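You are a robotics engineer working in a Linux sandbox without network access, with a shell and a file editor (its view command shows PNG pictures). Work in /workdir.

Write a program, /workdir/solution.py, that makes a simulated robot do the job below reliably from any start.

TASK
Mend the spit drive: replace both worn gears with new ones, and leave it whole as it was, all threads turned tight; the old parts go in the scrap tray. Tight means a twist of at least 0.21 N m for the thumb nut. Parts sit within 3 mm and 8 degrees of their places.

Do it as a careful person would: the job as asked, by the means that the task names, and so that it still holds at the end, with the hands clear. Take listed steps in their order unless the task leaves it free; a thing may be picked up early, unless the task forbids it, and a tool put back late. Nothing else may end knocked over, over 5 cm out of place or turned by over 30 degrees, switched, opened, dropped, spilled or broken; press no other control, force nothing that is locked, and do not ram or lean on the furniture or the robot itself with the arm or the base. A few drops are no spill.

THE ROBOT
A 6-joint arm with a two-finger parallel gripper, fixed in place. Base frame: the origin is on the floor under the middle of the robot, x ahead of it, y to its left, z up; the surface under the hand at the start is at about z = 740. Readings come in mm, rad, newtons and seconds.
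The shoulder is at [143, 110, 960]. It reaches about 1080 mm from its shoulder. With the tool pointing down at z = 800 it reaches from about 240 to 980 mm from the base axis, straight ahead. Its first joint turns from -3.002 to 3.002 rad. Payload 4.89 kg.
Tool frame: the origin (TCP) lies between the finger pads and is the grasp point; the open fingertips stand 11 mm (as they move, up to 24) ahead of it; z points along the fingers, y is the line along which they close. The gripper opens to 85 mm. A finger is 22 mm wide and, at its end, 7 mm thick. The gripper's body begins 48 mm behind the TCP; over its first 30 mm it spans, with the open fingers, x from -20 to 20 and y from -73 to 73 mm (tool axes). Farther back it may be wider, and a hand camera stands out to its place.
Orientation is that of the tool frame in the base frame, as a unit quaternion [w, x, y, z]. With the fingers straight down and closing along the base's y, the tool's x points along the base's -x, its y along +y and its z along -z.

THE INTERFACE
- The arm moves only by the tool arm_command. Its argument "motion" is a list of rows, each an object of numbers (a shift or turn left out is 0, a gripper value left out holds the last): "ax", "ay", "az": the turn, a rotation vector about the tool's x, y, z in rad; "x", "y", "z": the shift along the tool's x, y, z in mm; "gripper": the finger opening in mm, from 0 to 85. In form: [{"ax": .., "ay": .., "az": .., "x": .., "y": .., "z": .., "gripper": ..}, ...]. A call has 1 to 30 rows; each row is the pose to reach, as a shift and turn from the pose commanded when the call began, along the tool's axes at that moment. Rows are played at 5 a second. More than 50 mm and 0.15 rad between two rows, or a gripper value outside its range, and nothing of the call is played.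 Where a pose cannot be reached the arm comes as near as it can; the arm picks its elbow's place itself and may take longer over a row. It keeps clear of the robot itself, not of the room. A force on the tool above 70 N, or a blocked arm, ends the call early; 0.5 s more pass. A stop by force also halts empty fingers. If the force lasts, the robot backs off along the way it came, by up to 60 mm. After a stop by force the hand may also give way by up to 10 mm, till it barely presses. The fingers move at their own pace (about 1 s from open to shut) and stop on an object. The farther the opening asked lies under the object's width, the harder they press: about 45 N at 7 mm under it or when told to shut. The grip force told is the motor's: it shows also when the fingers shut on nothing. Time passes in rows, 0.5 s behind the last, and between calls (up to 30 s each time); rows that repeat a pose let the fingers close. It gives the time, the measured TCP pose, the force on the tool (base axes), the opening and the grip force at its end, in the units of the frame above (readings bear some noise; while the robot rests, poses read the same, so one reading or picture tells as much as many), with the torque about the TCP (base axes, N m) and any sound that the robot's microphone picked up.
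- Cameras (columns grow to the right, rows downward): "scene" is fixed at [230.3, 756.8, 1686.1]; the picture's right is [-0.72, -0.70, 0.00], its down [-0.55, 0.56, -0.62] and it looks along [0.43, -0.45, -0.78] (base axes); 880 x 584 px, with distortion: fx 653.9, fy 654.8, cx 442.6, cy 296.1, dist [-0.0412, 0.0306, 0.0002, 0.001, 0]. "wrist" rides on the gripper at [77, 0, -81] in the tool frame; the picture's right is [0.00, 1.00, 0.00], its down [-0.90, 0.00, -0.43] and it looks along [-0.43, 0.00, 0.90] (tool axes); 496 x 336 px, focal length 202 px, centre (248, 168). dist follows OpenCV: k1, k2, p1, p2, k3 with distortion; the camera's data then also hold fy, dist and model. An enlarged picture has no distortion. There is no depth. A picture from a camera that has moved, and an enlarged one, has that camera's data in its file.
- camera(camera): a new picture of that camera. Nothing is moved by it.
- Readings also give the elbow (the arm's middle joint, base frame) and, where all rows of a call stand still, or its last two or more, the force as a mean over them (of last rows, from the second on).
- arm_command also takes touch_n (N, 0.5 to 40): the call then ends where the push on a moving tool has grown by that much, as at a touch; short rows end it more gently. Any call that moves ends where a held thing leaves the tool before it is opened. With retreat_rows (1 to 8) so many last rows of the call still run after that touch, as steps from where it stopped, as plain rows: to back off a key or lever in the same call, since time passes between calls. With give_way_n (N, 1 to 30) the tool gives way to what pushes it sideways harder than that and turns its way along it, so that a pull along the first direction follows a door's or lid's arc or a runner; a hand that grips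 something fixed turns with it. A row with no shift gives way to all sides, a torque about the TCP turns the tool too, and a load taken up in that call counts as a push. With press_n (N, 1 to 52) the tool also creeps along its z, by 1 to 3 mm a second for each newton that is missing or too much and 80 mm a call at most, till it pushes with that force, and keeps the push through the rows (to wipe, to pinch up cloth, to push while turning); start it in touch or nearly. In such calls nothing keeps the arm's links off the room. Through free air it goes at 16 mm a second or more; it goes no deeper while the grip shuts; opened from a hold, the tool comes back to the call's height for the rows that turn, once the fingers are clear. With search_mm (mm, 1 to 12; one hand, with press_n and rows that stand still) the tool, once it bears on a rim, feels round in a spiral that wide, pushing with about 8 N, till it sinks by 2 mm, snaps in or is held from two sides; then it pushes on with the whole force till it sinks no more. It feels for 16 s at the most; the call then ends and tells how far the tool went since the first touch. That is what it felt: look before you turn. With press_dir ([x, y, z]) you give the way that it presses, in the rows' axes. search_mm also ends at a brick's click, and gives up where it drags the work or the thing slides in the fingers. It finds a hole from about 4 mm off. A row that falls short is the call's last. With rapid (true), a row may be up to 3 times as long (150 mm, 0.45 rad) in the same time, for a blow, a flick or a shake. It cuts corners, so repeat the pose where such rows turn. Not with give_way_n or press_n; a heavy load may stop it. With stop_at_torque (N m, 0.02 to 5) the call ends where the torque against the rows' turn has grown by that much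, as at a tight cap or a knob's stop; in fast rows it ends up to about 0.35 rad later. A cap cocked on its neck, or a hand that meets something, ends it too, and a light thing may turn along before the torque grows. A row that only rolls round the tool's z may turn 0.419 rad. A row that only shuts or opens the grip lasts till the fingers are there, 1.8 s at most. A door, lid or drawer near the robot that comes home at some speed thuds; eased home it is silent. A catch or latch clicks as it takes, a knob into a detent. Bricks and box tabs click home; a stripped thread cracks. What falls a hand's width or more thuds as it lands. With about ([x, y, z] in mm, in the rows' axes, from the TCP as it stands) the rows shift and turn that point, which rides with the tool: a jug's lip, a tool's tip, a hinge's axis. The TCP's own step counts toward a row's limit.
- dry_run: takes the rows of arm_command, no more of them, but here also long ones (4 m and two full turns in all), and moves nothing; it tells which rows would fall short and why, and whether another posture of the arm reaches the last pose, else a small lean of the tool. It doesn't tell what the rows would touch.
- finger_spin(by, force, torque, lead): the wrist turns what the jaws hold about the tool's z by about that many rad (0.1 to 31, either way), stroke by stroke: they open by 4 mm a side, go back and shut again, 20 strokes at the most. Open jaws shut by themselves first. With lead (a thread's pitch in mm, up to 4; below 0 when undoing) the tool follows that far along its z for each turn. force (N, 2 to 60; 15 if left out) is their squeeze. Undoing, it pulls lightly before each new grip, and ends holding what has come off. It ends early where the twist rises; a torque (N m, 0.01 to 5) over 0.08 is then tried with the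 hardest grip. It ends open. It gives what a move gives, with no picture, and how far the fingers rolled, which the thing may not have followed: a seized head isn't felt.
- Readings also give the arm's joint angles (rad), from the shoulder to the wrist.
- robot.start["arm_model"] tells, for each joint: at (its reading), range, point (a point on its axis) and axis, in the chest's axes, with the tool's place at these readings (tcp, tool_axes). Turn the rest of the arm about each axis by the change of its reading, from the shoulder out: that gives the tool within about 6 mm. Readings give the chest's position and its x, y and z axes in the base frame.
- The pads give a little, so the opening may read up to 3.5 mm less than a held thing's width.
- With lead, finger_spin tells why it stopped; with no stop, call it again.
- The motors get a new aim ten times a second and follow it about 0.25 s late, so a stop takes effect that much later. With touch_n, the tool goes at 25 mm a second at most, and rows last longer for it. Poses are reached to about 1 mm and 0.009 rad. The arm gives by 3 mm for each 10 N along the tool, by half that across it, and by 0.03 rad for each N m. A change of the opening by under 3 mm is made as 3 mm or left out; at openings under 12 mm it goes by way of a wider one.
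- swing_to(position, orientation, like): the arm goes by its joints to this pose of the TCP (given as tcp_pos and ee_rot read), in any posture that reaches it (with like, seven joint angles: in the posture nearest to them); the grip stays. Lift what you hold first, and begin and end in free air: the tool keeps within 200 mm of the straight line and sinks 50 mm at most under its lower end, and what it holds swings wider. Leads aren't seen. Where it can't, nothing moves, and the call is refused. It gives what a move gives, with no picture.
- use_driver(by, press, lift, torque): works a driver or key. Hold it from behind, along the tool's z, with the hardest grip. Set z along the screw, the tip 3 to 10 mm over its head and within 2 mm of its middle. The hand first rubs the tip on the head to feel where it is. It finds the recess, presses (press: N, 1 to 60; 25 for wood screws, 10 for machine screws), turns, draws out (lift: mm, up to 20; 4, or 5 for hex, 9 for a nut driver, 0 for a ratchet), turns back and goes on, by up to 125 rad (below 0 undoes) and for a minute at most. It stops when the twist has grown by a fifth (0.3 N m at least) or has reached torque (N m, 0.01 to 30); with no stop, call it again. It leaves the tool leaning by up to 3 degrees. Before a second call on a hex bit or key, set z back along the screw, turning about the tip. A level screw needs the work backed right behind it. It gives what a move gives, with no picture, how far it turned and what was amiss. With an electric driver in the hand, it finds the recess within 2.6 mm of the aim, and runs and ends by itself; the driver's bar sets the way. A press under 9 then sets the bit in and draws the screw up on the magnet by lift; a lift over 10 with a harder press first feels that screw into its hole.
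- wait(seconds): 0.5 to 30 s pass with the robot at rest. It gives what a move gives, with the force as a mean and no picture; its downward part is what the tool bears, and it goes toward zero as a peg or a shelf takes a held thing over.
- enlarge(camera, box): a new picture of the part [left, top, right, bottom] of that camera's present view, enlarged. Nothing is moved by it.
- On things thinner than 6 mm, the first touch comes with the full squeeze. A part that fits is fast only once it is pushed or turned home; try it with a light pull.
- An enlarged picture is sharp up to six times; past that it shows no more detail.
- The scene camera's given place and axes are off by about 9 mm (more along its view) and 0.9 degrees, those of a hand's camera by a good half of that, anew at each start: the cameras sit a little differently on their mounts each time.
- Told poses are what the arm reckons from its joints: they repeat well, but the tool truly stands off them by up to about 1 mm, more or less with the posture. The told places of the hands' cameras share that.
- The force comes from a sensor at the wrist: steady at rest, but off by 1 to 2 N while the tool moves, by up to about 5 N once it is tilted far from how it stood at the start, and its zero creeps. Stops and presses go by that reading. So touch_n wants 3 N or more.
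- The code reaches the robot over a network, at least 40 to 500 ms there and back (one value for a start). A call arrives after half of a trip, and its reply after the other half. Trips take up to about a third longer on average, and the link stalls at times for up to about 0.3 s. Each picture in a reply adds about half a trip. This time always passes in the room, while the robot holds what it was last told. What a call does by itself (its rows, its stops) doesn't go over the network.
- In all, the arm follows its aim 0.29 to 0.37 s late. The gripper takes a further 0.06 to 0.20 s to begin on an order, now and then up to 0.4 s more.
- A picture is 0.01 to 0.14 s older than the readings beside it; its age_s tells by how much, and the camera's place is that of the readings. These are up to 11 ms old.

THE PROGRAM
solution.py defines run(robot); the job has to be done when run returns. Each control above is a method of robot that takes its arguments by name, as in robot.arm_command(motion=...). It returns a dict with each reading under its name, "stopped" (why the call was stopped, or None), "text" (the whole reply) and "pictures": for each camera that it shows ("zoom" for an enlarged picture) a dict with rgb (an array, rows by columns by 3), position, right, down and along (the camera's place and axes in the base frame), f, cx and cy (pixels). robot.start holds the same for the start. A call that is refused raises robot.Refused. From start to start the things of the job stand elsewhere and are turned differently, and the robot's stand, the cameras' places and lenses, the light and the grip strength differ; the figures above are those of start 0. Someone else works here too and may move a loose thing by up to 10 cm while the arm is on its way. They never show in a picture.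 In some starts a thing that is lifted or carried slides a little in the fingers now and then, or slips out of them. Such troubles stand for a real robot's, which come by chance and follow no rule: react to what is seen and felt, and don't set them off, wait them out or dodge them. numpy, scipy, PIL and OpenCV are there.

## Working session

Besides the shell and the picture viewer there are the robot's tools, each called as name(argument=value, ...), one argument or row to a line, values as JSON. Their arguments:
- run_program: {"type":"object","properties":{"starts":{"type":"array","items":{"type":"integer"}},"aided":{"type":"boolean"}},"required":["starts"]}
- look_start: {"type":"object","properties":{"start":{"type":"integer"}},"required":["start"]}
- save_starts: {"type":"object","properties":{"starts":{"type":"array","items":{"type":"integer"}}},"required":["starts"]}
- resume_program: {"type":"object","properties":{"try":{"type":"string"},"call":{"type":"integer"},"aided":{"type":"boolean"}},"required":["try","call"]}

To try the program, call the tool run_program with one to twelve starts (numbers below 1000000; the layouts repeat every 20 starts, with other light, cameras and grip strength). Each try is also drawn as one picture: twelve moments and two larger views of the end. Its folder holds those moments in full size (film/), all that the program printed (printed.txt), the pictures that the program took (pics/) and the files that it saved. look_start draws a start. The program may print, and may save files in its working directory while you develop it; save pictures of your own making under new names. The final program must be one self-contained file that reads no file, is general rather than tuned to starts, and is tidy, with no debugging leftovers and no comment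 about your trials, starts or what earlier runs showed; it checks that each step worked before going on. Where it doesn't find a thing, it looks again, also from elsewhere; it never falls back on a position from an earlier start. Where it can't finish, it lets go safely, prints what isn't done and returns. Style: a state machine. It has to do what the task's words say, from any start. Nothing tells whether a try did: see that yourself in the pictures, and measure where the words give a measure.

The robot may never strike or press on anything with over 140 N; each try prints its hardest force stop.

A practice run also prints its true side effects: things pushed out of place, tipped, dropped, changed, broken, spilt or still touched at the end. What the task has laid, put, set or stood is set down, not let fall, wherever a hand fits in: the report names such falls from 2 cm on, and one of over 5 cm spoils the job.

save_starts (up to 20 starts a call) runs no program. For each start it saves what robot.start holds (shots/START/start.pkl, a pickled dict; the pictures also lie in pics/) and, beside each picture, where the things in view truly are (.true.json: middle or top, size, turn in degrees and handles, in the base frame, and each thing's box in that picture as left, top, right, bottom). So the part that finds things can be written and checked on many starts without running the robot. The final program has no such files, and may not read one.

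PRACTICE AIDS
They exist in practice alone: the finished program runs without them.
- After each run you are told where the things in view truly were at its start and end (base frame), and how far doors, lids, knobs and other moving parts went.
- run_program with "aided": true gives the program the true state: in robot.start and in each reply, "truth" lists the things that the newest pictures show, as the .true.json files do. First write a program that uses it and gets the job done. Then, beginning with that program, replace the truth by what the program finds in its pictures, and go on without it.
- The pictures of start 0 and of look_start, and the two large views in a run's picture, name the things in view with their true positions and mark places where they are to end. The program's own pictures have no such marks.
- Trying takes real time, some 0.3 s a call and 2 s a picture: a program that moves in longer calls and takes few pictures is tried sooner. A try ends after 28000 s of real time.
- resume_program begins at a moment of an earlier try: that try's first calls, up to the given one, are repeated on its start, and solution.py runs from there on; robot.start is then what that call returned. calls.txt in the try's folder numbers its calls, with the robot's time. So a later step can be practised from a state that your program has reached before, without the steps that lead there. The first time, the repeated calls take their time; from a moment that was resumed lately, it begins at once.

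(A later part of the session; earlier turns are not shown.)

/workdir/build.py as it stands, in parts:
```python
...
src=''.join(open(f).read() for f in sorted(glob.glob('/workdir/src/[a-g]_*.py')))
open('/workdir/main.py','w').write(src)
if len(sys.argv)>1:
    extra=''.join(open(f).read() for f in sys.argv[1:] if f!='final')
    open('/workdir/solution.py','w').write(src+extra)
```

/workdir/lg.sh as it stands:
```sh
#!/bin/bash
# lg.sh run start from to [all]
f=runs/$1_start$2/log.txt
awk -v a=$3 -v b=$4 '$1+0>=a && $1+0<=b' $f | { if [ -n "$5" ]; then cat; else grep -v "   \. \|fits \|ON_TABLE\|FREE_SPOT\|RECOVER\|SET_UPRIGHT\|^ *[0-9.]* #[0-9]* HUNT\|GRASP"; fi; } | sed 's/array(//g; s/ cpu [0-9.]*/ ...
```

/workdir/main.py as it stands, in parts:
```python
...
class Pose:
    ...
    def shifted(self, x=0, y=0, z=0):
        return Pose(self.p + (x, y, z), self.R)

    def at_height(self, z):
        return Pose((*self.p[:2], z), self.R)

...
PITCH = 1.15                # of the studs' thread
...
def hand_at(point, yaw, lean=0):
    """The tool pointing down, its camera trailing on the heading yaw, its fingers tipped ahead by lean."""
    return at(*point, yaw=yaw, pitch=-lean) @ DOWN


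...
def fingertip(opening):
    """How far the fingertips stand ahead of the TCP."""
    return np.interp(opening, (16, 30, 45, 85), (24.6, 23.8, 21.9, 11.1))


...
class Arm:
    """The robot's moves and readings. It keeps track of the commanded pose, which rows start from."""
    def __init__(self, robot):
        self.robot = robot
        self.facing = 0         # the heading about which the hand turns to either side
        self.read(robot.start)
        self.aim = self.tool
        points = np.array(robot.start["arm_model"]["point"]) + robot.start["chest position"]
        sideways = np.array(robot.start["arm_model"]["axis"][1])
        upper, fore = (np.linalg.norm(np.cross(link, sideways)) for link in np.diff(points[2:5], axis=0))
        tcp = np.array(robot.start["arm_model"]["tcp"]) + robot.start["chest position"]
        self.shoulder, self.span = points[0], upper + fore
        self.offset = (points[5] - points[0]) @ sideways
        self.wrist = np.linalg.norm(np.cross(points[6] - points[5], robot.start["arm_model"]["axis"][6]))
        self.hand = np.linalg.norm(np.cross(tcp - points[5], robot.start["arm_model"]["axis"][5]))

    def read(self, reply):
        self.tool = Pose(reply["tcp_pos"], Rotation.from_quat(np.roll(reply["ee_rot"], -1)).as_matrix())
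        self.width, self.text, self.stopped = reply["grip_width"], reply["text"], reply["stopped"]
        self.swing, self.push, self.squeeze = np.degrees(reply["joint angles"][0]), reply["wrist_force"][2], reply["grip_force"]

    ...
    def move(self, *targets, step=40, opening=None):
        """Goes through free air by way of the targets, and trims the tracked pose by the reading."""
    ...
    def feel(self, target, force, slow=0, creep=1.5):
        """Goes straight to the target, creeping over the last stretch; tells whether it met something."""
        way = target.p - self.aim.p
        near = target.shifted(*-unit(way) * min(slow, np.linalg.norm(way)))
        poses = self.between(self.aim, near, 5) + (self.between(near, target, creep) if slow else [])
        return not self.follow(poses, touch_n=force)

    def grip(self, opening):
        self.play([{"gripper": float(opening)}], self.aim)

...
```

```bash
cd /workdir; W=220 ./lg.sh 028 132 0 3000 | grep -i "crank\|INSPECT thumb nut 6\|PRINT"; cat t29.py
```

```text
 34.0 #15 PULL_CRANK
 66.0 #17 INSPECT crank -> True [104.8 -1.8 48.3] y15.2 t1.7 | true [111.6 -26.2 47.5] y14.9 t0.0 tilt 2
 74.5 #21 PARK crank
 352.5 #132 PRINT fit the new gears: injected slip of the new gear
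 469.0 #193 PRINT put the worn gears in the tray: injected slip of the worn gear
 540.8 #230 PRINT fit the new gears: injected slip of the new gear
 776.8 #325 INSPECT thumb nut 6 -> True [154.1 0.4 36.9] y11.9 t0.2 | true [154.6 -2.3 37.5] y-48.1 t0.0 tilt 0
 897.9 #363 INSPECT thumb nut 6 -> True [-154. 0.8 36.9] y4.7 t0.1 | true [-153.4 -2. 37.5] y-55.1 t0.0 tilt 0
 897.9 #363 FIT_CRANK
 901.8 #365 INSPECT crank -> True [259.8 -69.1 2.9] y13.7 t15.9 | true [ 267.5 -100.4 -11.5] y14.9 t0.0 tilt 16
 909.6 #369 INSERT crank [105. 0. 48.] y15.2 t0.0 30
 912.7 #371 SIGHT_HELD crank -> [104.4 -0.5 86.3] y15.0 t0.5 rel [ 0.6 0.6 26.5] | true [111.6 -25.2 87.5] y14.9 t0.0 tilt 1
 921.9 #375 PRESS_HOME crank
 934.1 #383 INSPECT crank 6 -> True [104.5 -0.9 48.7] y17.3 t2.4 | true [112.6 -26.2 46.5] y16.9 t0.0 tilt 2
 941.1 #388 PRINT The spit drive is mended.
import glob,re,numpy as np
w=lambda a,p=360:(a+p/2)%p-p/2
R=[];C=[];N=[]
for f in sorted(glob.glob('runs/02*_start*/log.txt')):
    L=open(f).read().split('\n')
    if not any('is mended' in l for l in L): continue
    def rows(name):
        ms=[re.search(r'INSPECT %s.*? -> True \[(.*?)\] y(\S+) t(\S+) \| true \[(.*?)\] y(\S+) t\S+ tilt (\d+)'%name,l) for l in L]
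        return [(np.array(m[1].split(),float),float(m[2]),np.array(m[4].split(),float),float(m[5]),int(m[6]),m[0]) for m in ms if m]
    c=rows('crank')
    if c: a,b=c[0],c[-1]; R.append((round(float(np.linalg.norm(b[2]-a[2])),1),round(b[3]-a[3],1),round(a[1]-a[3],1),round(b[1]-b[3],1),(b[2]-a[2]).round(1).tolist(),f[5:-8]))
    c=rows('cover')
    if c: C.append(np.linalg.norm(c[-1][2]-c[0][2]))
    N+=[w(x[3]-15,30) for x in rows('new gear') if 'gear 6' in x[5]]
R.sort(reverse=True); print(len(R)); [print(r) for r in R[:10]]
print('crank yaw err',np.percentile([r[1] for r in R],[0,5,50,95,100]),'first meas err',np.percentile([r[2] for r in R],[0,5,50,95,100]),'last meas err',np.percentile([r[3] for r in R],[0,5,50,95,100]))
print('cover',np.percentile(C,[50,95,100]),'gear phase',len(N),np.percentile(N,[0,5,50,95,100]))
```

```bash
cd /workdir; cp solution.py final_030.py; python3 -m pyflakes solution.py 2>/dev/null; grep -n "truth\|open(\|pickle\|print(" solution.py
```

```text
1676:                print(f"Could not stand back: {why}")
1712:                print(f"Setback while trying to {state.value}: {why}")
1719:        print("The spit drive is mended." if state is State.DONE else
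```

run_program(
  starts=[1012,1013,1014,1015,1016,1017,1018,1019,1020,1021,1022,1023],
)

```text
start 1012: the program ran to its end; ended at 752 s after 297 calls; force stops 0; side effects: none; picture: runs/030_start1012/film.png
truly, at the start (base frame, mm): spit gear middle [735.0, 455.0, 770.0], turned -90.0 degrees; spit gear middle [735.0, 371.0, 770.0], turned -90.0 degrees; spit gear middle [735.0, 287.0, 770.0], turned -90.0 degrees; idler gear middle [463.0, 641.0, 752.0], turned 76.0 degrees; idler gear middle [637.0, 607.0, 752.0], turned -66.0 degrees; crank gear middle [734.0, 245.0, 773.0], turned -75.0 degrees; drive cover middle [735.0, 350.0, 787.0], turned -90.0 degrees; thumb nut middle [735.0, 504.0, 785.0], turned -90.0 degrees; thumb nut middle [735.0, 196.0, 785.0], turned -90.0 degrees; hand crank middle [711.0, 239.0, 814.0], turned -75.0 degrees; scrap tray top [607.0, 234.0, 744.0], turned -129.0 degrees
truly, at the end (base frame, mm): spit gear middle [735.0, 455.0, 770.0], turned -90.0 degrees; spit gear middle [735.0, 371.0, 770.0], turned -90.0 degrees; spit gear middle [735.0, 287.0, 770.0], turned -89.0 degrees; crank gear middle [735.0, 245.0, 773.0], turned -78.0 degrees; drive cover middle [736.0, 350.0, 787.0], turned -90.0 degrees; thumb nut middle [735.0, 504.0, 785.0], turned -153.0 degrees; thumb nut middle [735.0, 196.0, 785.0], turned -139.0 degrees; hand crank middle [712.0, 239.0, 814.0], turned -75.0 degrees; worn gear middle [626.0, 256.0, 756.0], turned -67.0 degrees; worn gear middle [591.0, 213.0, 756.0], turned -68.0 degrees; scrap tray top [607.0, 234.0, 744.0], turned -129.0 degrees; scrap tray middle [607.0, 234.0, 755.0], turned -129.0 degrees
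Setback while trying to push the crank home: the crank is not in the fingers
The spit drive is mended.

start 1013: the program ran to its end; ended at 684 s after 291 calls; force stops 0; side effects: none; picture: runs/030_start1013/film.png
truly, at the start (base frame, mm): spit gear middle [635.0, 505.0, 770.0], turned -90.0 degrees; spit gear middle [635.0, 421.0, 770.0], turned -90.0 degrees; spit gear middle [635.0, 337.0, 770.0], turned -90.0 degrees; idler gear middle [619.0, 811.0, 752.0], turned -146.0 degrees; idler gear middle [574.0, 676.0, 752.0], turned -142.0 degrees; crank gear middle [634.0, 295.0, 773.0], turned -75.0 degrees; drive cover middle [635.0, 400.0, 787.0], turned -90.0 degrees; thumb nut middle [635.0, 554.0, 785.0], turned -90.0 degrees; thumb nut middle [635.0, 246.0, 785.0], turned -90.0 degrees; hand crank middle [611.0, 289.0, 814.0], turned -75.0 degrees; scrap tray top [600.0, 95.0, 744.0], turned -90.0 degrees
truly, at the end (base frame, mm): spit gear middle [635.0, 505.0, 770.0], turned -90.0 degrees; spit gear middle [635.0, 421.0, 770.0], turned -90.0 degrees; spit gear middle [635.0, 337.0, 770.0], turned -89.0 degrees; crank gear middle [634.0, 295.0, 773.0], turned -78.0 degrees; drive cover middle [635.0, 401.0, 787.0], turned -90.0 degrees; thumb nut middle [635.0, 554.0, 785.0], turned -147.0 degrees; thumb nut middle [635.0, 246.0, 785.0], turned -146.0 degrees; hand crank middle [611.0, 289.0, 814.0], turned -76.0 degrees; worn gear middle [597.0, 122.0, 756.0], turned -68.0 degrees; worn gear middle [601.0, 68.0, 756.0], turned -67.0 degrees; scrap tray top [600.0, 95.0, 744.0], turned -90.0 degrees; scrap tray middle [600.0, 95.0, 755.0], turned -90.0 degrees
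The spit drive is mended.

start 1014: the program ran to its end; ended at 673 s after 280 calls; force stops 0; side effects: none; picture: runs/030_start1014/film.png
truly, at the start (base frame, mm): spit gear middle [635.0, 355.0, 770.0], turned -90.0 degrees; spit gear middle [635.0, 271.0, 770.0], turned -90.0 degrees; spit gear middle [635.0, 187.0, 770.0], turned -90.0 degrees; idler gear middle [749.0, 436.0, 752.0], turned -68.0 degrees; idler gear middle [561.0, 682.0, 752.0], turned 21.0 degrees; crank gear middle [634.0, 145.0, 773.0], turned -75.0 degrees; drive cover middle [635.0, 250.0, 787.0], turned -90.0 degrees; thumb nut middle [635.0, 404.0, 785.0], turned -90.0 degrees; thumb nut middle [635.0, 96.0, 785.0], turned -90.0 degrees; hand crank middle [611.0, 139.0, 814.0], turned -75.0 degrees; scrap tray top [600.0, -55.0, 744.0], turned -90.0 degrees; scrap tray middle [600.0, -55.0, 755.0], turned -90.0 degrees
truly, at the end (base frame, mm): spit gear middle [635.0, 355.0, 770.0], turned -90.0 degrees; spit gear middle [635.0, 271.0, 770.0], turned -90.0 degrees; spit gear middle [635.0, 187.0, 770.0], turned -90.0 degrees; crank gear middle [635.0, 145.0, 773.0], turned -77.0 degrees; drive cover middle [636.0, 250.0, 787.0], turned -90.0 degrees; thumb nut middle [635.0, 404.0, 785.0], turned -110.0 degrees; thumb nut middle [635.0, 96.0, 785.0], turned -140.0 degrees; hand crank middle [612.0, 139.0, 814.0], turned -76.0 degrees; worn gear middle [600.0, -27.0, 756.0], turned -68.0 degrees; worn gear middle [600.0, -81.0, 756.0], turned -67.0 degrees; scrap tray top [600.0, -55.0, 744.0], turned -90.0 degrees; scrap tray middle [600.0, -55.0, 755.0], turned -90.0 degrees
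The spit drive is mended.

start 1015: the program ran to its end; ended at 770 s after 286 calls; force stops 0; side effects: none; picture: runs/030_start1015/film.png
truly, at the start (base frame, mm): spit gear middle [635.0, 355.0, 770.0], turned -90.0 degrees; spit gear middle [635.0, 271.0, 770.0], turned -90.0 degrees; spit gear middle [635.0, 187.0, 770.0], turned -90.0 degrees; idler gear middle [724.0, 570.0, 752.0], turned -176.0 degrees; idler gear middle [488.0, 365.0, 752.0], turned -109.0 degrees; crank gear middle [634.0, 145.0, 773.0], turned -75.0 degrees; drive cover middle [635.0, 250.0, 787.0], turned -90.0 degrees; thumb nut middle [635.0, 404.0, 785.0], turned -90.0 degrees; thumb nut middle [635.0, 96.0, 785.0], turned -90.0 degrees; hand crank middle [611.0, 139.0, 814.0], turned -75.0 degrees; scrap tray top [600.0, -55.0, 744.0], turned -90.0 degrees
truly, at the end (base frame, mm): spit gear middle [635.0, 355.0, 770.0], turned -90.0 degrees; spit gear middle [635.0, 271.0, 770.0], turned -90.0 degrees; spit gear middle [635.0, 187.0, 770.0], turned -90.0 degrees; crank gear middle [635.0, 145.0, 773.0], turned -77.0 degrees; drive cover middle [636.0, 250.0, 787.0], turned -90.0 degrees; thumb nut middle [635.0, 404.0, 785.0], turned -114.0 degrees; thumb nut middle [635.0, 96.0, 785.0], turned -141.0 degrees; hand crank middle [613.0, 138.0, 814.0], turned -73.0 degrees; worn gear middle [600.0, -28.0, 756.0], turned -67.0 degrees; worn gear middle [600.0, -85.0, 756.0], turned -68.0 degrees; scrap tray top [600.0, -55.0, 744.0], turned -90.0 degrees; scrap tray middle [600.0, -55.0, 755.0], turned -90.0 degrees
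The spit drive is mended.

start 1016: the program ran to its end; ended at 842 s after 322 calls; force stops 0; side effects: none; picture: runs/030_start1016/film.png
truly, at the start (base frame, mm): spit gear middle [635.0, 355.0, 770.0], turned -90.0 degrees; spit gear middle [635.0, 271.0, 770.0], turned -90.0 degrees; spit gear middle [635.0, 187.0, 770.0], turned -90.0 degrees; idler gear middle [483.0, 352.0, 752.0], turned 5.0 degrees; idler gear middle [642.0, 561.0, 752.0], turned 82.0 degrees; crank gear middle [634.0, 145.0, 773.0], turned -75.0 degrees; drive cover middle [635.0, 250.0, 787.0], turned -90.0 degrees; thumb nut middle [635.0, 404.0, 785.0], turned -90.0 degrees; thumb nut middle [635.0, 96.0, 785.0], turned -90.0 degrees; hand crank middle [611.0, 139.0, 814.0], turned -75.0 degrees; scrap tray top [600.0, -55.0, 744.0], turned -90.0 degrees
truly, at the end (base frame, mm): spit gear middle [635.0, 355.0, 770.0], turned -90.0 degrees; spit gear middle [635.0, 271.0, 771.0], turned -90.0 degrees; spit gear middle [635.0, 187.0, 770.0], turned -90.0 degrees; crank gear middle [635.0, 145.0, 773.0], turned -78.0 degrees; drive cover middle [636.0, 250.0, 787.0], turned -90.0 degrees; thumb nut middle [635.0, 404.0, 785.0], turned -154.0 degrees; thumb nut middle [635.0, 96.0, 785.0], turned -140.0 degrees; hand crank middle [612.0, 138.0, 814.0], turned -74.0 degrees; worn gear middle [601.0, -28.0, 756.0], turned -68.0 degrees; worn gear middle [604.0, -82.0, 756.0], turned -67.0 degrees; scrap tray top [600.0, -55.0, 744.0], turned -90.0 degrees; leaflet middle [829.0, 293.0, 873.0], turned -91.0 degrees; scrap tray middle [600.0, -55.0, 755.0], turned -90.0 degrees
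Setback while trying to fit the new gears: the held part slipped out
The spit drive is mended.

start 1017: the program ran to its end; ended at 714 s after 286 calls; force stops 0; side effects: none; picture: runs/030_start1017/film.png
truly, at the start (base frame, mm): spit gear middle [685.0, 355.0, 770.0], turned -90.0 degrees; spit gear middle [685.0, 271.0, 770.0], turned -90.0 degrees; spit gear middle [685.0, 187.0, 770.0], turned -90.0 degrees; idler gear middle [519.0, 562.0, 752.0], turned -39.0 degrees; idler gear middle [801.0, 321.0, 752.0], turned 36.0 degrees; crank gear middle [684.0, 145.0, 773.0], turned -75.0 degrees; drive cover middle [685.0, 250.0, 787.0], turned -90.0 degrees; thumb nut middle [685.0, 404.0, 785.0], turned -90.0 degrees; thumb nut middle [685.0, 96.0, 785.0], turned -90.0 degrees; hand crank middle [661.0, 139.0, 814.0], turned -75.0 degrees; scrap tray top [650.0, -55.0, 744.0], turned -90.0 degrees; scrap tray middle [650.0, -55.0, 755.0], turned -90.0 degrees
truly, at the end (base frame, mm): spit gear middle [685.0, 355.0, 770.0], turned -90.0 degrees; spit gear middle [685.0, 271.0, 770.0], turned -90.0 degrees; spit gear middle [685.0, 187.0, 770.0], turned -90.0 degrees; crank gear middle [684.0, 145.0, 773.0], turned -77.0 degrees; drive cover middle [685.0, 250.0, 787.0], turned -90.0 degrees; thumb nut middle [685.0, 404.0, 785.0], turned -111.0 degrees; thumb nut middle [685.0, 96.0, 785.0], turned -147.0 degrees; hand crank middle [661.0, 140.0, 814.0], turned -77.0 degrees; worn gear middle [653.0, -28.0, 756.0], turned -67.0 degrees; worn gear middle [651.0, -81.0, 756.0], turned -68.0 degrees; scrap tray top [650.0, -55.0, 744.0], turned -90.0 degrees; scrap tray middle [650.0, -55.0, 755.0], turned -90.0 degrees
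The spit drive is mended.

start 1018: the program ran to its end; ended at 829 s after 289 calls; force stops 0; side effects: none; picture: runs/030_start1018/film.png
truly, at the start (base frame, mm): spit gear middle [635.0, 355.0, 770.0], turned -90.0 degrees; spit gear middle [635.0, 271.0, 770.0], turned -90.0 degrees; spit gear middle [635.0, 187.0, 770.0], turned -90.0 degrees; idler gear middle [696.0, 439.0, 752.0], turned 81.0 degrees; idler gear middle [368.0, 361.0, 752.0], turned -86.0 degrees; crank gear middle [634.0, 145.0, 773.0], turned -75.0 degrees; drive cover middle [635.0, 250.0, 787.0], turned -90.0 degrees; thumb nut middle [635.0, 404.0, 785.0], turned -90.0 degrees; thumb nut middle [635.0, 96.0, 785.0], turned -90.0 degrees; hand crank middle [611.0, 139.0, 814.0], turned -75.0 degrees; scrap tray top [600.0, -55.0, 744.0], turned -90.0 degrees; scrap tray middle [600.0, -55.0, 755.0], turned -90.0 degrees
truly, at the end (base frame, mm): spit gear middle [635.0, 355.0, 770.0], turned -90.0 degrees; spit gear middle [635.0, 271.0, 770.0], turned -90.0 degrees; spit gear middle [635.0, 187.0, 770.0], turned -90.0 degrees; crank gear middle [634.0, 145.0, 773.0], turned -77.0 degrees; drive cover middle [635.0, 250.0, 787.0], turned -90.0 degrees; thumb nut middle [635.0, 404.0, 785.0], turned -80.0 degrees; thumb nut middle [635.0, 96.0, 785.0], turned -145.0 degrees; hand crank middle [611.0, 138.0, 813.0], turned -74.0 degrees; worn gear middle [600.0, -28.0, 756.0], turned -69.0 degrees; worn gear middle [604.0, -84.0, 756.0], turned -68.0 degrees; scrap tray top [600.0, -55.0, 744.0], turned -90.0 degrees; scrap tray middle [600.0, -55.0, 755.0], turned -90.0 degrees
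Setback while trying to undo the thumb nuts: the held part slipped out
The spit drive is mended.

start 1019: the program ran to its end; ended at 785 s after 287 calls; force stops 0; side effects: none; picture: runs/030_start1019/film.png
truly, at the start (base frame, mm): spit gear middle [735.0, 405.0, 770.0], turned -90.0 degrees; spit gear middle [735.0, 321.0, 770.0], turned -90.0 degrees; spit gear middle [735.0, 237.0, 770.0], turned -90.0 degrees; idler gear middle [750.0, 553.0, 752.0], turned -10.0 degrees; idler gear middle [602.0, 339.0, 752.0], turned -156.0 degrees; crank gear middle [734.0, 195.0, 773.0], turned -75.0 degrees; drive cover middle [735.0, 300.0, 787.0], turned -90.0 degrees; thumb nut middle [735.0, 454.0, 785.0], turned -90.0 degrees; thumb nut middle [735.0, 146.0, 785.0], turned -90.0 degrees; hand crank middle [711.0, 189.0, 814.0], turned -75.0 degrees; scrap tray top [700.0, -5.0, 744.0], turned -90.0 degrees
truly, at the end (base frame, mm): spit gear middle [735.0, 405.0, 770.0], turned -90.0 degrees; spit gear middle [735.0, 321.0, 770.0], turned -90.0 degrees; spit gear middle [735.0, 237.0, 770.0], turned -89.0 degrees; crank gear middle [735.0, 195.0, 773.0], turned -79.0 degrees; drive cover middle [736.0, 300.0, 787.0], turned -90.0 degrees; thumb nut middle [735.0, 454.0, 785.0], turned -145.0 degrees; thumb nut middle [735.0, 146.0, 785.0], turned 164.0 degrees; hand crank middle [713.0, 188.0, 814.0], turned -73.0 degrees; worn gear middle [701.0, 22.0, 756.0], turned -67.0 degrees; worn gear middle [701.0, -32.0, 756.0], turned -68.0 degrees; scrap tray top [700.0, -5.0, 744.0], turned -90.0 degrees; scrap tray middle [700.0, -5.0, 755.0], turned -90.0 degrees
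The spit drive is mended.

start 1020: the program ran to its end; ended at 719 s after 291 calls; force stops 0; side effects: none; picture: runs/030_start1020/film.png
truly, at the start (base frame, mm): spit gear middle [735.0, 405.0, 770.0], turned -90.0 degrees; spit gear middle [735.0, 321.0, 770.0], turned -90.0 degrees; spit gear middle [735.0, 237.0, 770.0], turned -90.0 degrees; idler gear middle [731.0, 739.0, 752.0], turned 133.0 degrees; idler gear middle [639.0, 560.0, 752.0], turned 139.0 degrees; drive cover middle [735.0, 300.0, 787.0], turned -90.0 degrees; thumb nut middle [735.0, 454.0, 785.0], turned -90.0 degrees; thumb nut middle [735.0, 146.0, 785.0], turned -90.0 degrees; hand crank middle [711.0, 189.0, 814.0], turned -75.0 degrees; scrap tray top [700.0, -5.0, 744.0], turned -90.0 degrees
truly, at the end (base frame, mm): spit gear middle [735.0, 321.0, 770.0], turned -90.0 degrees; spit gear middle [735.0, 237.0, 770.0], turned -89.0 degrees; drive cover middle [736.0, 300.0, 787.0], turned -90.0 degrees; thumb nut middle [735.0, 454.0, 785.0], turned -143.0 degrees; thumb nut middle [735.0, 146.0, 785.0], turned -144.0 degrees; hand crank middle [712.0, 189.0, 814.0], turned -75.0 degrees; worn gear middle [702.0, 20.0, 756.0], turned -68.0 degrees; worn gear middle [701.0, -34.0, 756.0], turned -67.0 degrees; scrap tray top [700.0, -5.0, 744.0], turned -90.0 degrees; leaflet middle [908.0, 183.0, 873.0], turned -92.0 degrees; scrap tray middle [700.0, -5.0, 755.0], turned -90.0 degrees
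The spit drive is mended.

start 1021: the program ran to its end; ended at 845 s after 353 calls; force stops 0; side effects: none; picture: runs/030_start1021/film.png
truly, at the start (base frame, mm): spit gear middle [735.0, 355.0, 770.0], turned -90.0 degrees; spit gear middle [735.0, 271.0, 770.0], turned -90.0 degrees; spit gear middle [735.0, 187.0, 770.0], turned -90.0 degrees; idler gear middle [578.0, 437.0, 752.0], turned 6.0 degrees; idler gear middle [876.0, 427.0, 752.0], turned -129.0 degrees; crank gear middle [734.0, 145.0, 773.0], turned -75.0 degrees; drive cover middle [735.0, 250.0, 787.0], turned -90.0 degrees; thumb nut middle [735.0, 404.0, 785.0], turned -90.0 degrees; thumb nut middle [735.0, 96.0, 785.0], turned -90.0 degrees; hand crank middle [711.0, 139.0, 814.0], turned -75.0 degrees; scrap tray top [700.0, -55.0, 744.0], turned -90.0 degrees; scrap tray middle [700.0, -55.0, 755.0], turned -90.0 degrees
truly, at the end (base frame, mm): spit gear middle [735.0, 355.0, 770.0], turned -92.0 degrees; spit gear middle [735.0, 271.0, 770.0], turned -91.0 degrees; spit gear middle [735.0, 187.0, 770.0], turned -90.0 degrees; crank gear middle [735.0, 145.0, 773.0], turned -76.0 degrees; drive cover middle [736.0, 250.0, 787.0], turned -90.0 degrees; thumb nut middle [735.0, 404.0, 785.0], turned -22.0 degrees; thumb nut middle [735.0, 96.0, 785.0], turned -138.0 degrees; hand crank middle [712.0, 140.0, 814.0], turned -78.0 degrees; worn gear middle [701.0, -28.0, 756.0], turned -68.0 degrees; worn gear middle [700.0, -82.0, 756.0], turned -68.0 degrees; scrap tray top [700.0, -55.0, 744.0], turned -90.0 degrees; scrap tray middle [700.0, -55.0, 755.0], turned -90.0 degrees; leaflet middle [926.0, 131.0, 873.0], turned -97.0 degrees
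Setback while trying to put the cover back: the cover has shifted in the fingers
The spit drive is mended.

start 1022: the program ran to its end; ended at 683 s after 287 calls; force stops 0; side effects: none; picture: runs/030_start1022/film.png
truly, at the start (base frame, mm): spit gear middle [685.0, 405.0, 770.0], turned -90.0 degrees; spit gear middle [685.0, 321.0, 770.0], turned -90.0 degrees; spit gear middle [685.0, 237.0, 770.0], turned -90.0 degrees; idler gear middle [776.0, 354.0, 752.0], turned 48.0 degrees; idler gear middle [597.0, 601.0, 752.0], turned -34.0 degrees; crank gear middle [684.0, 195.0, 773.0], turned -75.0 degrees; drive cover middle [685.0, 300.0, 787.0], turned -90.0 degrees; thumb nut middle [685.0, 454.0, 785.0], turned -90.0 degrees; thumb nut middle [685.0, 146.0, 785.0], turned -90.0 degrees; hand crank middle [661.0, 189.0, 814.0], turned -75.0 degrees; scrap tray top [635.0, 65.0, 744.0], turned 140.0 degrees; scrap tray middle [635.0, 65.0, 755.0], turned 140.0 degrees; leaflet middle [940.0, 307.0, 873.0], turned -86.0 degrees
truly, at the end (base frame, mm): spit gear middle [685.0, 405.0, 770.0], turned -90.0 degrees; spit gear middle [685.0, 321.0, 770.0], turned -90.0 degrees; spit gear middle [685.0, 237.0, 770.0], turned -90.0 degrees; crank gear middle [684.0, 195.0, 773.0], turned -78.0 degrees; drive cover middle [686.0, 300.0, 787.0], turned -90.0 degrees; thumb nut middle [685.0, 454.0, 785.0], turned -142.0 degrees; thumb nut middle [685.0, 146.0, 785.0], turned -166.0 degrees; hand crank middle [661.0, 189.0, 814.0], turned -76.0 degrees; worn gear middle [615.0, 82.0, 756.0], turned -68.0 degrees; worn gear middle [659.0, 47.0, 756.0], turned -68.0 degrees; scrap tray top [635.0, 65.0, 744.0], turned 140.0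 degrees; scrap tray middle [635.0, 65.0, 755.0], turned 140.0 degrees
The spit drive is mended.

start 1023: the program ran to its end; ended at 733 s after 292 calls; force stops 0; side effects: none; picture: runs/030_start1023/film.png
truly, at the start (base frame, mm): spit gear middle [635.0, 605.0, 770.0], turned -90.0 degrees; spit gear middle [635.0, 521.0, 770.0], turned -90.0 degrees; spit gear middle [635.0, 437.0, 770.0], turned -90.0 degrees; idler gear middle [656.0, 742.0, 752.0], turned -132.0 degrees; idler gear middle [464.0, 554.0, 752.0], turned -135.0 degrees; crank gear middle [634.0, 395.0, 773.0], turned -75.0 degrees; drive cover middle [635.0, 500.0, 787.0], turned -90.0 degrees; thumb nut middle [635.0, 654.0, 785.0], turned -90.0 degrees; thumb nut middle [635.0, 346.0, 785.0], turned -90.0 degrees; hand crank middle [611.0, 389.0, 814.0], turned -75.0 degrees; scrap tray top [584.0, 269.0, 744.0], turned -20.0 degrees; scrap tray middle [584.0, 269.0, 755.0], turned -20.0 degrees
truly, at the end (base frame, mm): spit gear middle [635.0, 605.0, 770.0], turned -90.0 degrees; spit gear middle [635.0, 521.0, 770.0], turned -90.0 degrees; spit gear middle [635.0, 437.0, 770.0], turned -90.0 degrees; drive cover middle [636.0, 501.0, 787.0], turned -90.0 degrees; thumb nut middle [635.0, 654.0, 785.0], turned -145.0 degrees; thumb nut middle [635.0, 346.0, 785.0], turned -150.0 degrees; hand crank middle [612.0, 388.0, 814.0], turned -72.0 degrees; worn gear middle [561.0, 277.0, 756.0], turned -67.0 degrees; worn gear middle [610.0, 260.0, 756.0], turned -68.0 degrees; scrap tray top [584.0, 269.0, 744.0], turned -20.0 degrees; scrap tray middle [584.0, 269.0, 755.0], turned -20.0 degrees
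The spit drive is mended.
```

View /workdir/runs/030_start1021/film.png

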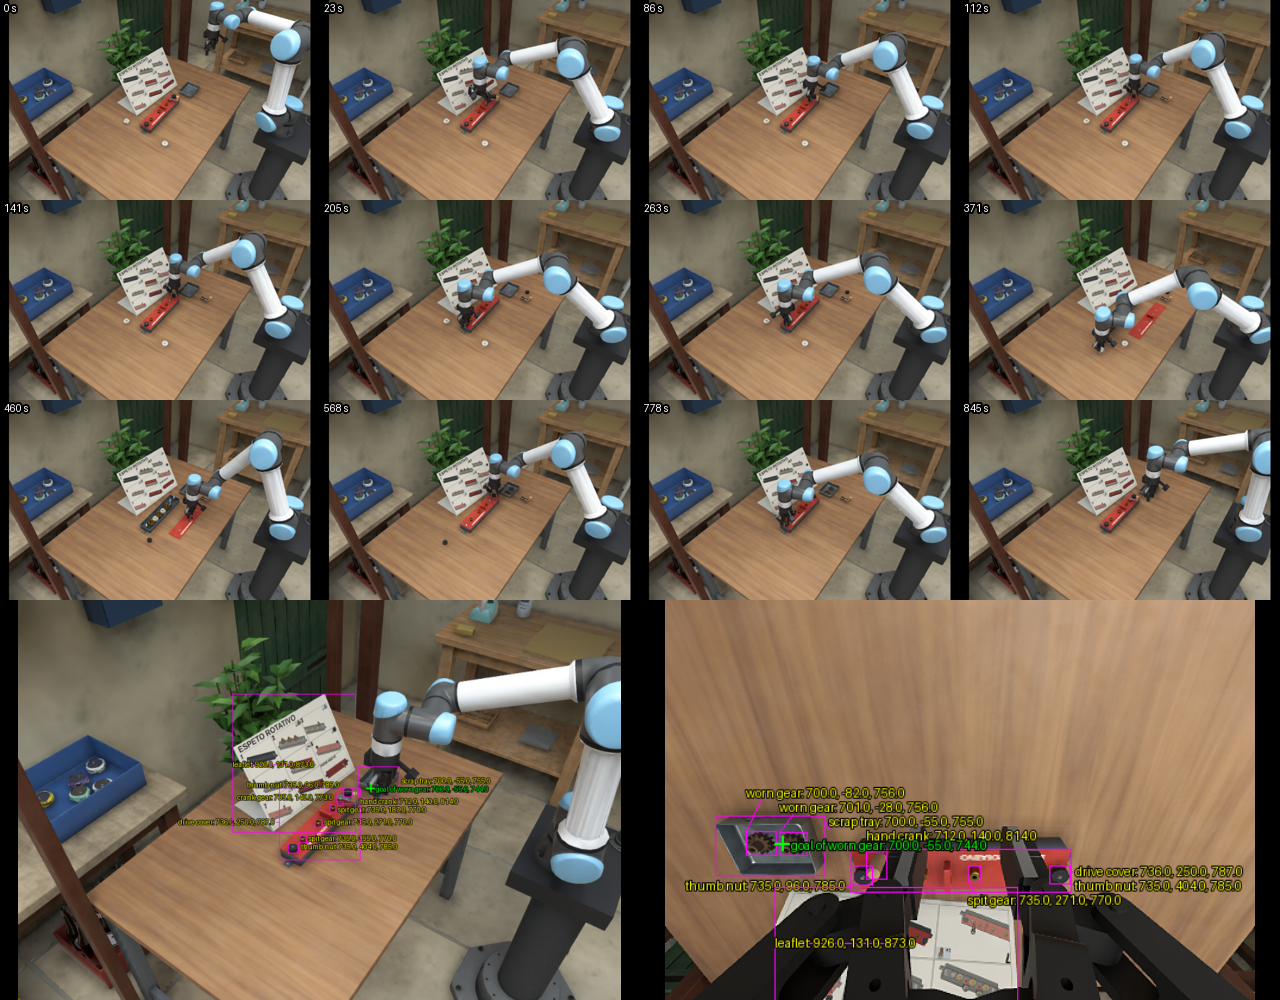

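```bash
cd /workdir; cat t28.py; head -c 1500 runs/030_start1021/calls.txt; echo; grep -n "finger_spin" runs/030_start10{21,18,14,19,20}/calls.txt | cut -c1-250; ls runs/030_start1021 runs/030_start1021/film
```

```text
import glob,re,collections,numpy as np
w=lambda a,p=360:(a+p/2)%p-p/2
out=[]
for f in sorted(glob.glob('runs/02*_start*/log.txt')):
    eng=None
    for l in open(f):
        m=re.search(r'SIGHT_HELD thumb nut -> \[.*?\] y(\S+) .*true \[.*?\] y(\S+)',l)
        if m: held=(float(m[1]),float(m[2])); hy=last; eng=None; n=0
        m=re.search(r'   \. .*\] y(\S+) t',l)
        if m: last=float(m[1])
        if 'SCREW_ON' in l:
            try: eng=held[1]+w(last-hy); del held
            except NameError: eng=None
            n=0
        if 'stop_at_torque' in l: n+=1
        m=re.search(r'fingers rolled: ([-\d.]+)',l)
        if m: rolled=float(m[1])
        m=re.search(r'INSPECT thumb nut 6 -> True \[(.*?)\].*true \[.*?\] y(\S+)',l)
        if m and eng is not None: out.append((round(w(eng-float(m[2]))),n,rolled,f[5:-8],float(m[1].split()[2]))); eng=None
print(len(out)); a=sorted(out); print([x[0] for x in a]); print(a[:12]); print(a[-5:]); print(collections.Counter(x[1] for x in a)); print(np.percentile([x[4] for x in a],[0,5,50,95,100]))
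1 0.1 s camera
2 8.4 s arm_command
3 8.7 s camera
4 12.4 s arm_command
5 12.6 s camera
6 14.1 s camera
7 17.6 s arm_command
8 17.8 s enlarge
9 23.1 s arm_command
10 23.3 s enlarge
11 26.6 s arm_command
12 26.8 s enlarge
13 28.9 s arm_command
14 32.7 s arm_command
15 34.4 s arm_command
16 62.4 s arm_command
17 62.6 s camera
18 66.1 s arm_command
19 66.3 s enlarge
20 71.6 s arm_command
21 71.8 s enlarge
22 79.3 s arm_command
23 79.5 s enlarge
24 81.9 s arm_command
25 83.8 s arm_command
26 85.5 s arm_command
27 88.0 s arm_command
28 88.2 s dry_run
29 88.5 s dry_run
30 90.8 s arm_command
31 94.1 s arm_command
32 95.5 s arm_command
33 97.2 s arm_command
34 99.5 s arm_command
35 99.7 s enlarge
36 101.0 s arm_command
37 102.2 s arm_command
38 104.8 s arm_command
39 108.7 s arm_command
40 111.5 s arm_command
41 116.4 s arm_command
42 119.2 s arm_command
43 123.6 s arm_command
44 126.5 s arm_command
45 130.9 s arm_command
46 133.8 s arm_command
47 138.6 s arm_command
48 141.5 s arm_command
49 145.9 s arm_command
50 148.8 s arm_command
51 153.6 s arm_command
52 156.4 s arm_command
53 161.1 s arm_command
54 163.9 s arm_command
55 168.6 s arm_command
56 171.4 s arm_command
57 173.3 s arm_command
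58 177.9 s arm_command
59 180.9 s arm_command
60 182.9 s arm_command
61 184.9 s arm_command
62 185.1 s dry_run
63 185.4 s dry_run
64 189.5 s arm_command
65 193.2 s arm_command
66 194.6 s arm_command
67 196.3 s arm_command
68 200.1 s arm_command
69 200.3 s enlarge
70 201.6 s arm_command
71 202.8 s
runs/030_start1021/calls.txt:278:278 657.5 s finger_spin
runs/030_start1021/calls.txt:324:324 794.7 s finger_spin
runs/030_start1018/calls.txt:223:223 636.3 s finger_spin
runs/030_start1018/calls.txt:261:261 771.6 s finger_spin
runs/030_start1014/calls.txt:214:214 516.4 s finger_spin
runs/030_start1014/calls.txt:252:252 630.4 s finger_spin
runs/030_start1019/calls.txt:220:220 605.1 s finger_spin
runs/030_start1019/calls.txt:258:258 731.1 s finger_spin
runs/030_start1020/calls.txt:225:225 555.5 s finger_spin
runs/030_start1020/calls.txt:263:263 673.0 s finger_spin
runs/030_start1021:
calls.txt
film
film.png
pics
printed.txt
solution.py

runs/030_start1021/film:
00_0s.png
01_23s.png
02_86s.png
03_112s.png
04_141s.png
05_205s.png
06_263s.png
07_371s.png
08_460s.png
09_568s.png
10_778s.png
11_845s.png
```

```bash
cd /workdir; cat > exp7.py <<'E'


def run(robot):
    arm = Arm(robot)
    for y in NUT_YS:
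        tool = hand_at((NUT_X, y, 777 + 4 + fingertip(28.8)), 0)
        arm.move(arm.aim.at_height(950), tool.at_height(950), tool.shifted(z=45), opening=43)
        print('met', arm.feel(tool, 6))
        reply = robot.finger_spin(by=1.2, force=25, torque=0.25, lead=PITCH)
        print(y, [l for l in reply['text'].split('\n') if 'roll' in l or 'twist' in l or 'heard' in l])
        arm.read(reply); arm.aim = arm.tool
        arm.grip(43)
        arm.move(arm.aim.at_height(950))
    robot.camera(camera='scene')
E
echo "NUT_X, NUT_YS = 735, (404, 96)" > cfg7.py; python3 - <<'E'
s=open('/workdir/main.py').read()
s=s.replace('''        points = np.array(robot.start["arm_model"]["point"])''','''        return
        points = np.array(robot.start["arm_model"]["point"])''')
open('/workdir/solution.py','w').write(s+open('/workdir/cfg7.py').read()+open('/workdir/exp7.py').read())
E
tail -2 runs/030_start1021/calls.txt; tail -1 runs/030_start1018/calls.txt
```

```text
352 841.1 s enlarge
353 844.4 s arm_command
289 828.8 s arm_command
```

resume_program(
  try="030_start1021",
  call=353,
)

```text
start 1021: the program ran to its end; ended at 890 s after 11 calls; force stops 0; side effects: none; picture: runs/031_start1021/film.png
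truly, at the start (base frame, mm): spit gear middle [735.0, 355.0, 770.0], turned -90.0 degrees; spit gear middle [735.0, 271.0, 770.0], turned -90.0 degrees; spit gear middle [735.0, 187.0, 770.0], turned -90.0 degrees; idler gear middle [578.0, 437.0, 752.0], turned 6.0 degrees; idler gear middle [876.0, 427.0, 752.0], turned -129.0 degrees; crank gear middle [734.0, 145.0, 773.0], turned -75.0 degrees; drive cover middle [735.0, 250.0, 787.0], turned -90.0 degrees; thumb nut middle [735.0, 404.0, 785.0], turned -90.0 degrees; thumb nut middle [735.0, 96.0, 785.0], turned -90.0 degrees; hand crank middle [711.0, 139.0, 814.0], turned -75.0 degrees; scrap tray top [700.0, -55.0, 744.0], turned -90.0 degrees; scrap tray middle [700.0, -55.0, 755.0], turned -90.0 degrees
truly, at the end (base frame, mm): spit gear middle [735.0, 355.0, 770.0], turned -92.0 degrees; spit gear middle [735.0, 271.0, 770.0], turned -91.0 degrees; spit gear middle [735.0, 187.0, 770.0], turned -90.0 degrees; crank gear middle [735.0, 145.0, 773.0], turned -76.0 degrees; drive cover middle [736.0, 250.0, 787.0], turned -90.0 degrees; thumb nut middle [735.0, 404.0, 785.0], turned -24.0 degrees; thumb nut middle [735.0, 96.0, 785.0], turned -136.0 degrees; hand crank middle [712.0, 140.0, 814.0], turned -78.0 degrees; worn gear middle [701.0, -28.0, 756.0], turned -68.0 degrees; worn gear middle [700.0, -82.0, 756.0], turned -68.0 degrees; scrap tray top [700.0, -55.0, 744.0], turned -90.0 degrees; leaflet middle [926.0, 131.0, 873.0], turned -97.0 degrees; scrap tray middle [700.0, -55.0, 755.0], turned -90.0 degrees
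met False
404 ['fingers rolled: 0.0', 'stopped: the twist at the wrist rose to the torque asked for']
met False
96 ['fingers rolled: 0.0', 'stopped: the twist at the wrist rose to the torque asked for']
```

```bash
cd /workdir; cp final_030.py solution.py; cmp solution.py runs/030_start1012/solution.py && echo same; tail -45 runs/030_start1012/calls.txt | tr '\n' ';'; ls runs/030_start1012/pics | grep png | tail -14
```

```text
same
253 664.5 s arm_command;254 666.1 s arm_command;255 666.3 s enlarge;256 670.2 s arm_command;257 670.5 s enlarge;258 672.9 s arm_command;259 674.8 s arm_command;260 676.2 s arm_command;261 678.0 s arm_command;262 678.6 s arm_command;263 680.3 s arm_command;264 682.9 s arm_command;265 684.7 s arm_command;266 685.0 s camera;267 687.3 s arm_command;268 687.5 s enlarge;269 701.5 s arm_command;270 701.7 s enlarge;271 709.3 s arm_command;272 709.5 s enlarge;273 711.5 s arm_command;274 711.7 s enlarge;275 714.1 s arm_command;276 716.0 s arm_command;277 717.4 s arm_command;278 719.2 s arm_command;279 722.3 s arm_command;280 722.5 s enlarge;281 725.0 s arm_command;282 728.0 s arm_command;283 729.9 s arm_command;284 731.5 s arm_command;285 732.8 s arm_command;286 734.4 s arm_command;287 735.8 s arm_command;288 738.8 s arm_command;289 740.3 s arm_command;290 742.3 s arm_command;291 744.1 s arm_command;292 744.4 s enlarge;293 746.8 s arm_command;294 747.0 s camera;295 748.7 s enlarge;296 749.3 s enlarge;297 751.7 s arm_command;258_zoom.png
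264_zoom.png
297_zoom.png
299_zoom.png
309_wrist.png
311_zoom.png
313_zoom.png
315_zoom.png
317_zoom.png
324_zoom.png
336_zoom.png
338_wrist.png
339_zoom.png
340_zoom.png
```

View /workdir/runs/030_start1016/film.png

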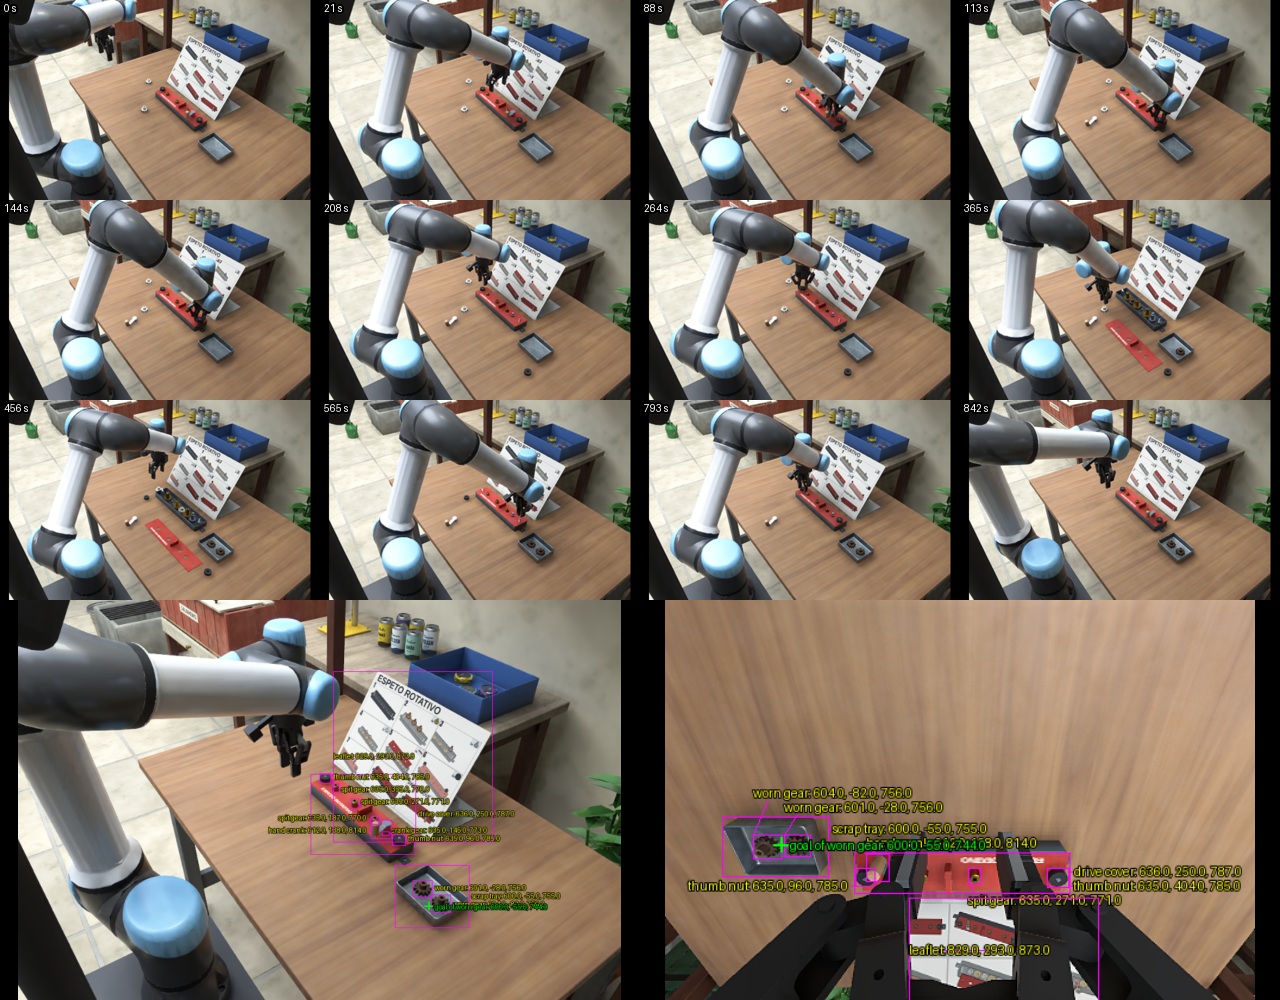

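```bash
cd /workdir; python3 - <<'E'
import glob,json,numpy as np
from PIL import Image,ImageDraw
tiles=[]
for d in sorted(glob.glob('runs/030_start*')):
    best=None
    for f in sorted(glob.glob(d+'/pics/*_zoom.png')):
        a=np.asarray(Image.open(f).convert('RGB')).astype(float)+4
        hue=np.log(a[...,0]*a[...,2]/a[...,1]**2); w=np.log(a[...,0]/a[...,2])
        brass=((hue<-0.25)&(w>0.4)).mean(); red=(hue>0.4).mean()
        if brass>0.03 and red<0.15: best=f
    im=Image.open(best).convert('RGB').resize((330,224)); ImageDraw.Draw(im).text((4,4),best[14:18]+' '+best[-12:-9],fill=(255,255,0)); tiles.append(im)
for n in ('299_zoom','309_wrist','315_zoom','336_zoom'):
    im=Image.open('runs/030_start1012/pics/%s.png'%n).convert('RGB').resize((330,224)); ImageDraw.Draw(im).text((4,4),'1012 '+n,fill=(255,255,0)); tiles.append(im)
M=Image.new('RGB',(1320,896))
for i,t in enumerate(tiles): M.paste(t,(i%4*330,i//4*224))
M.save('check030.png')
E
```

```text
(no output)
```

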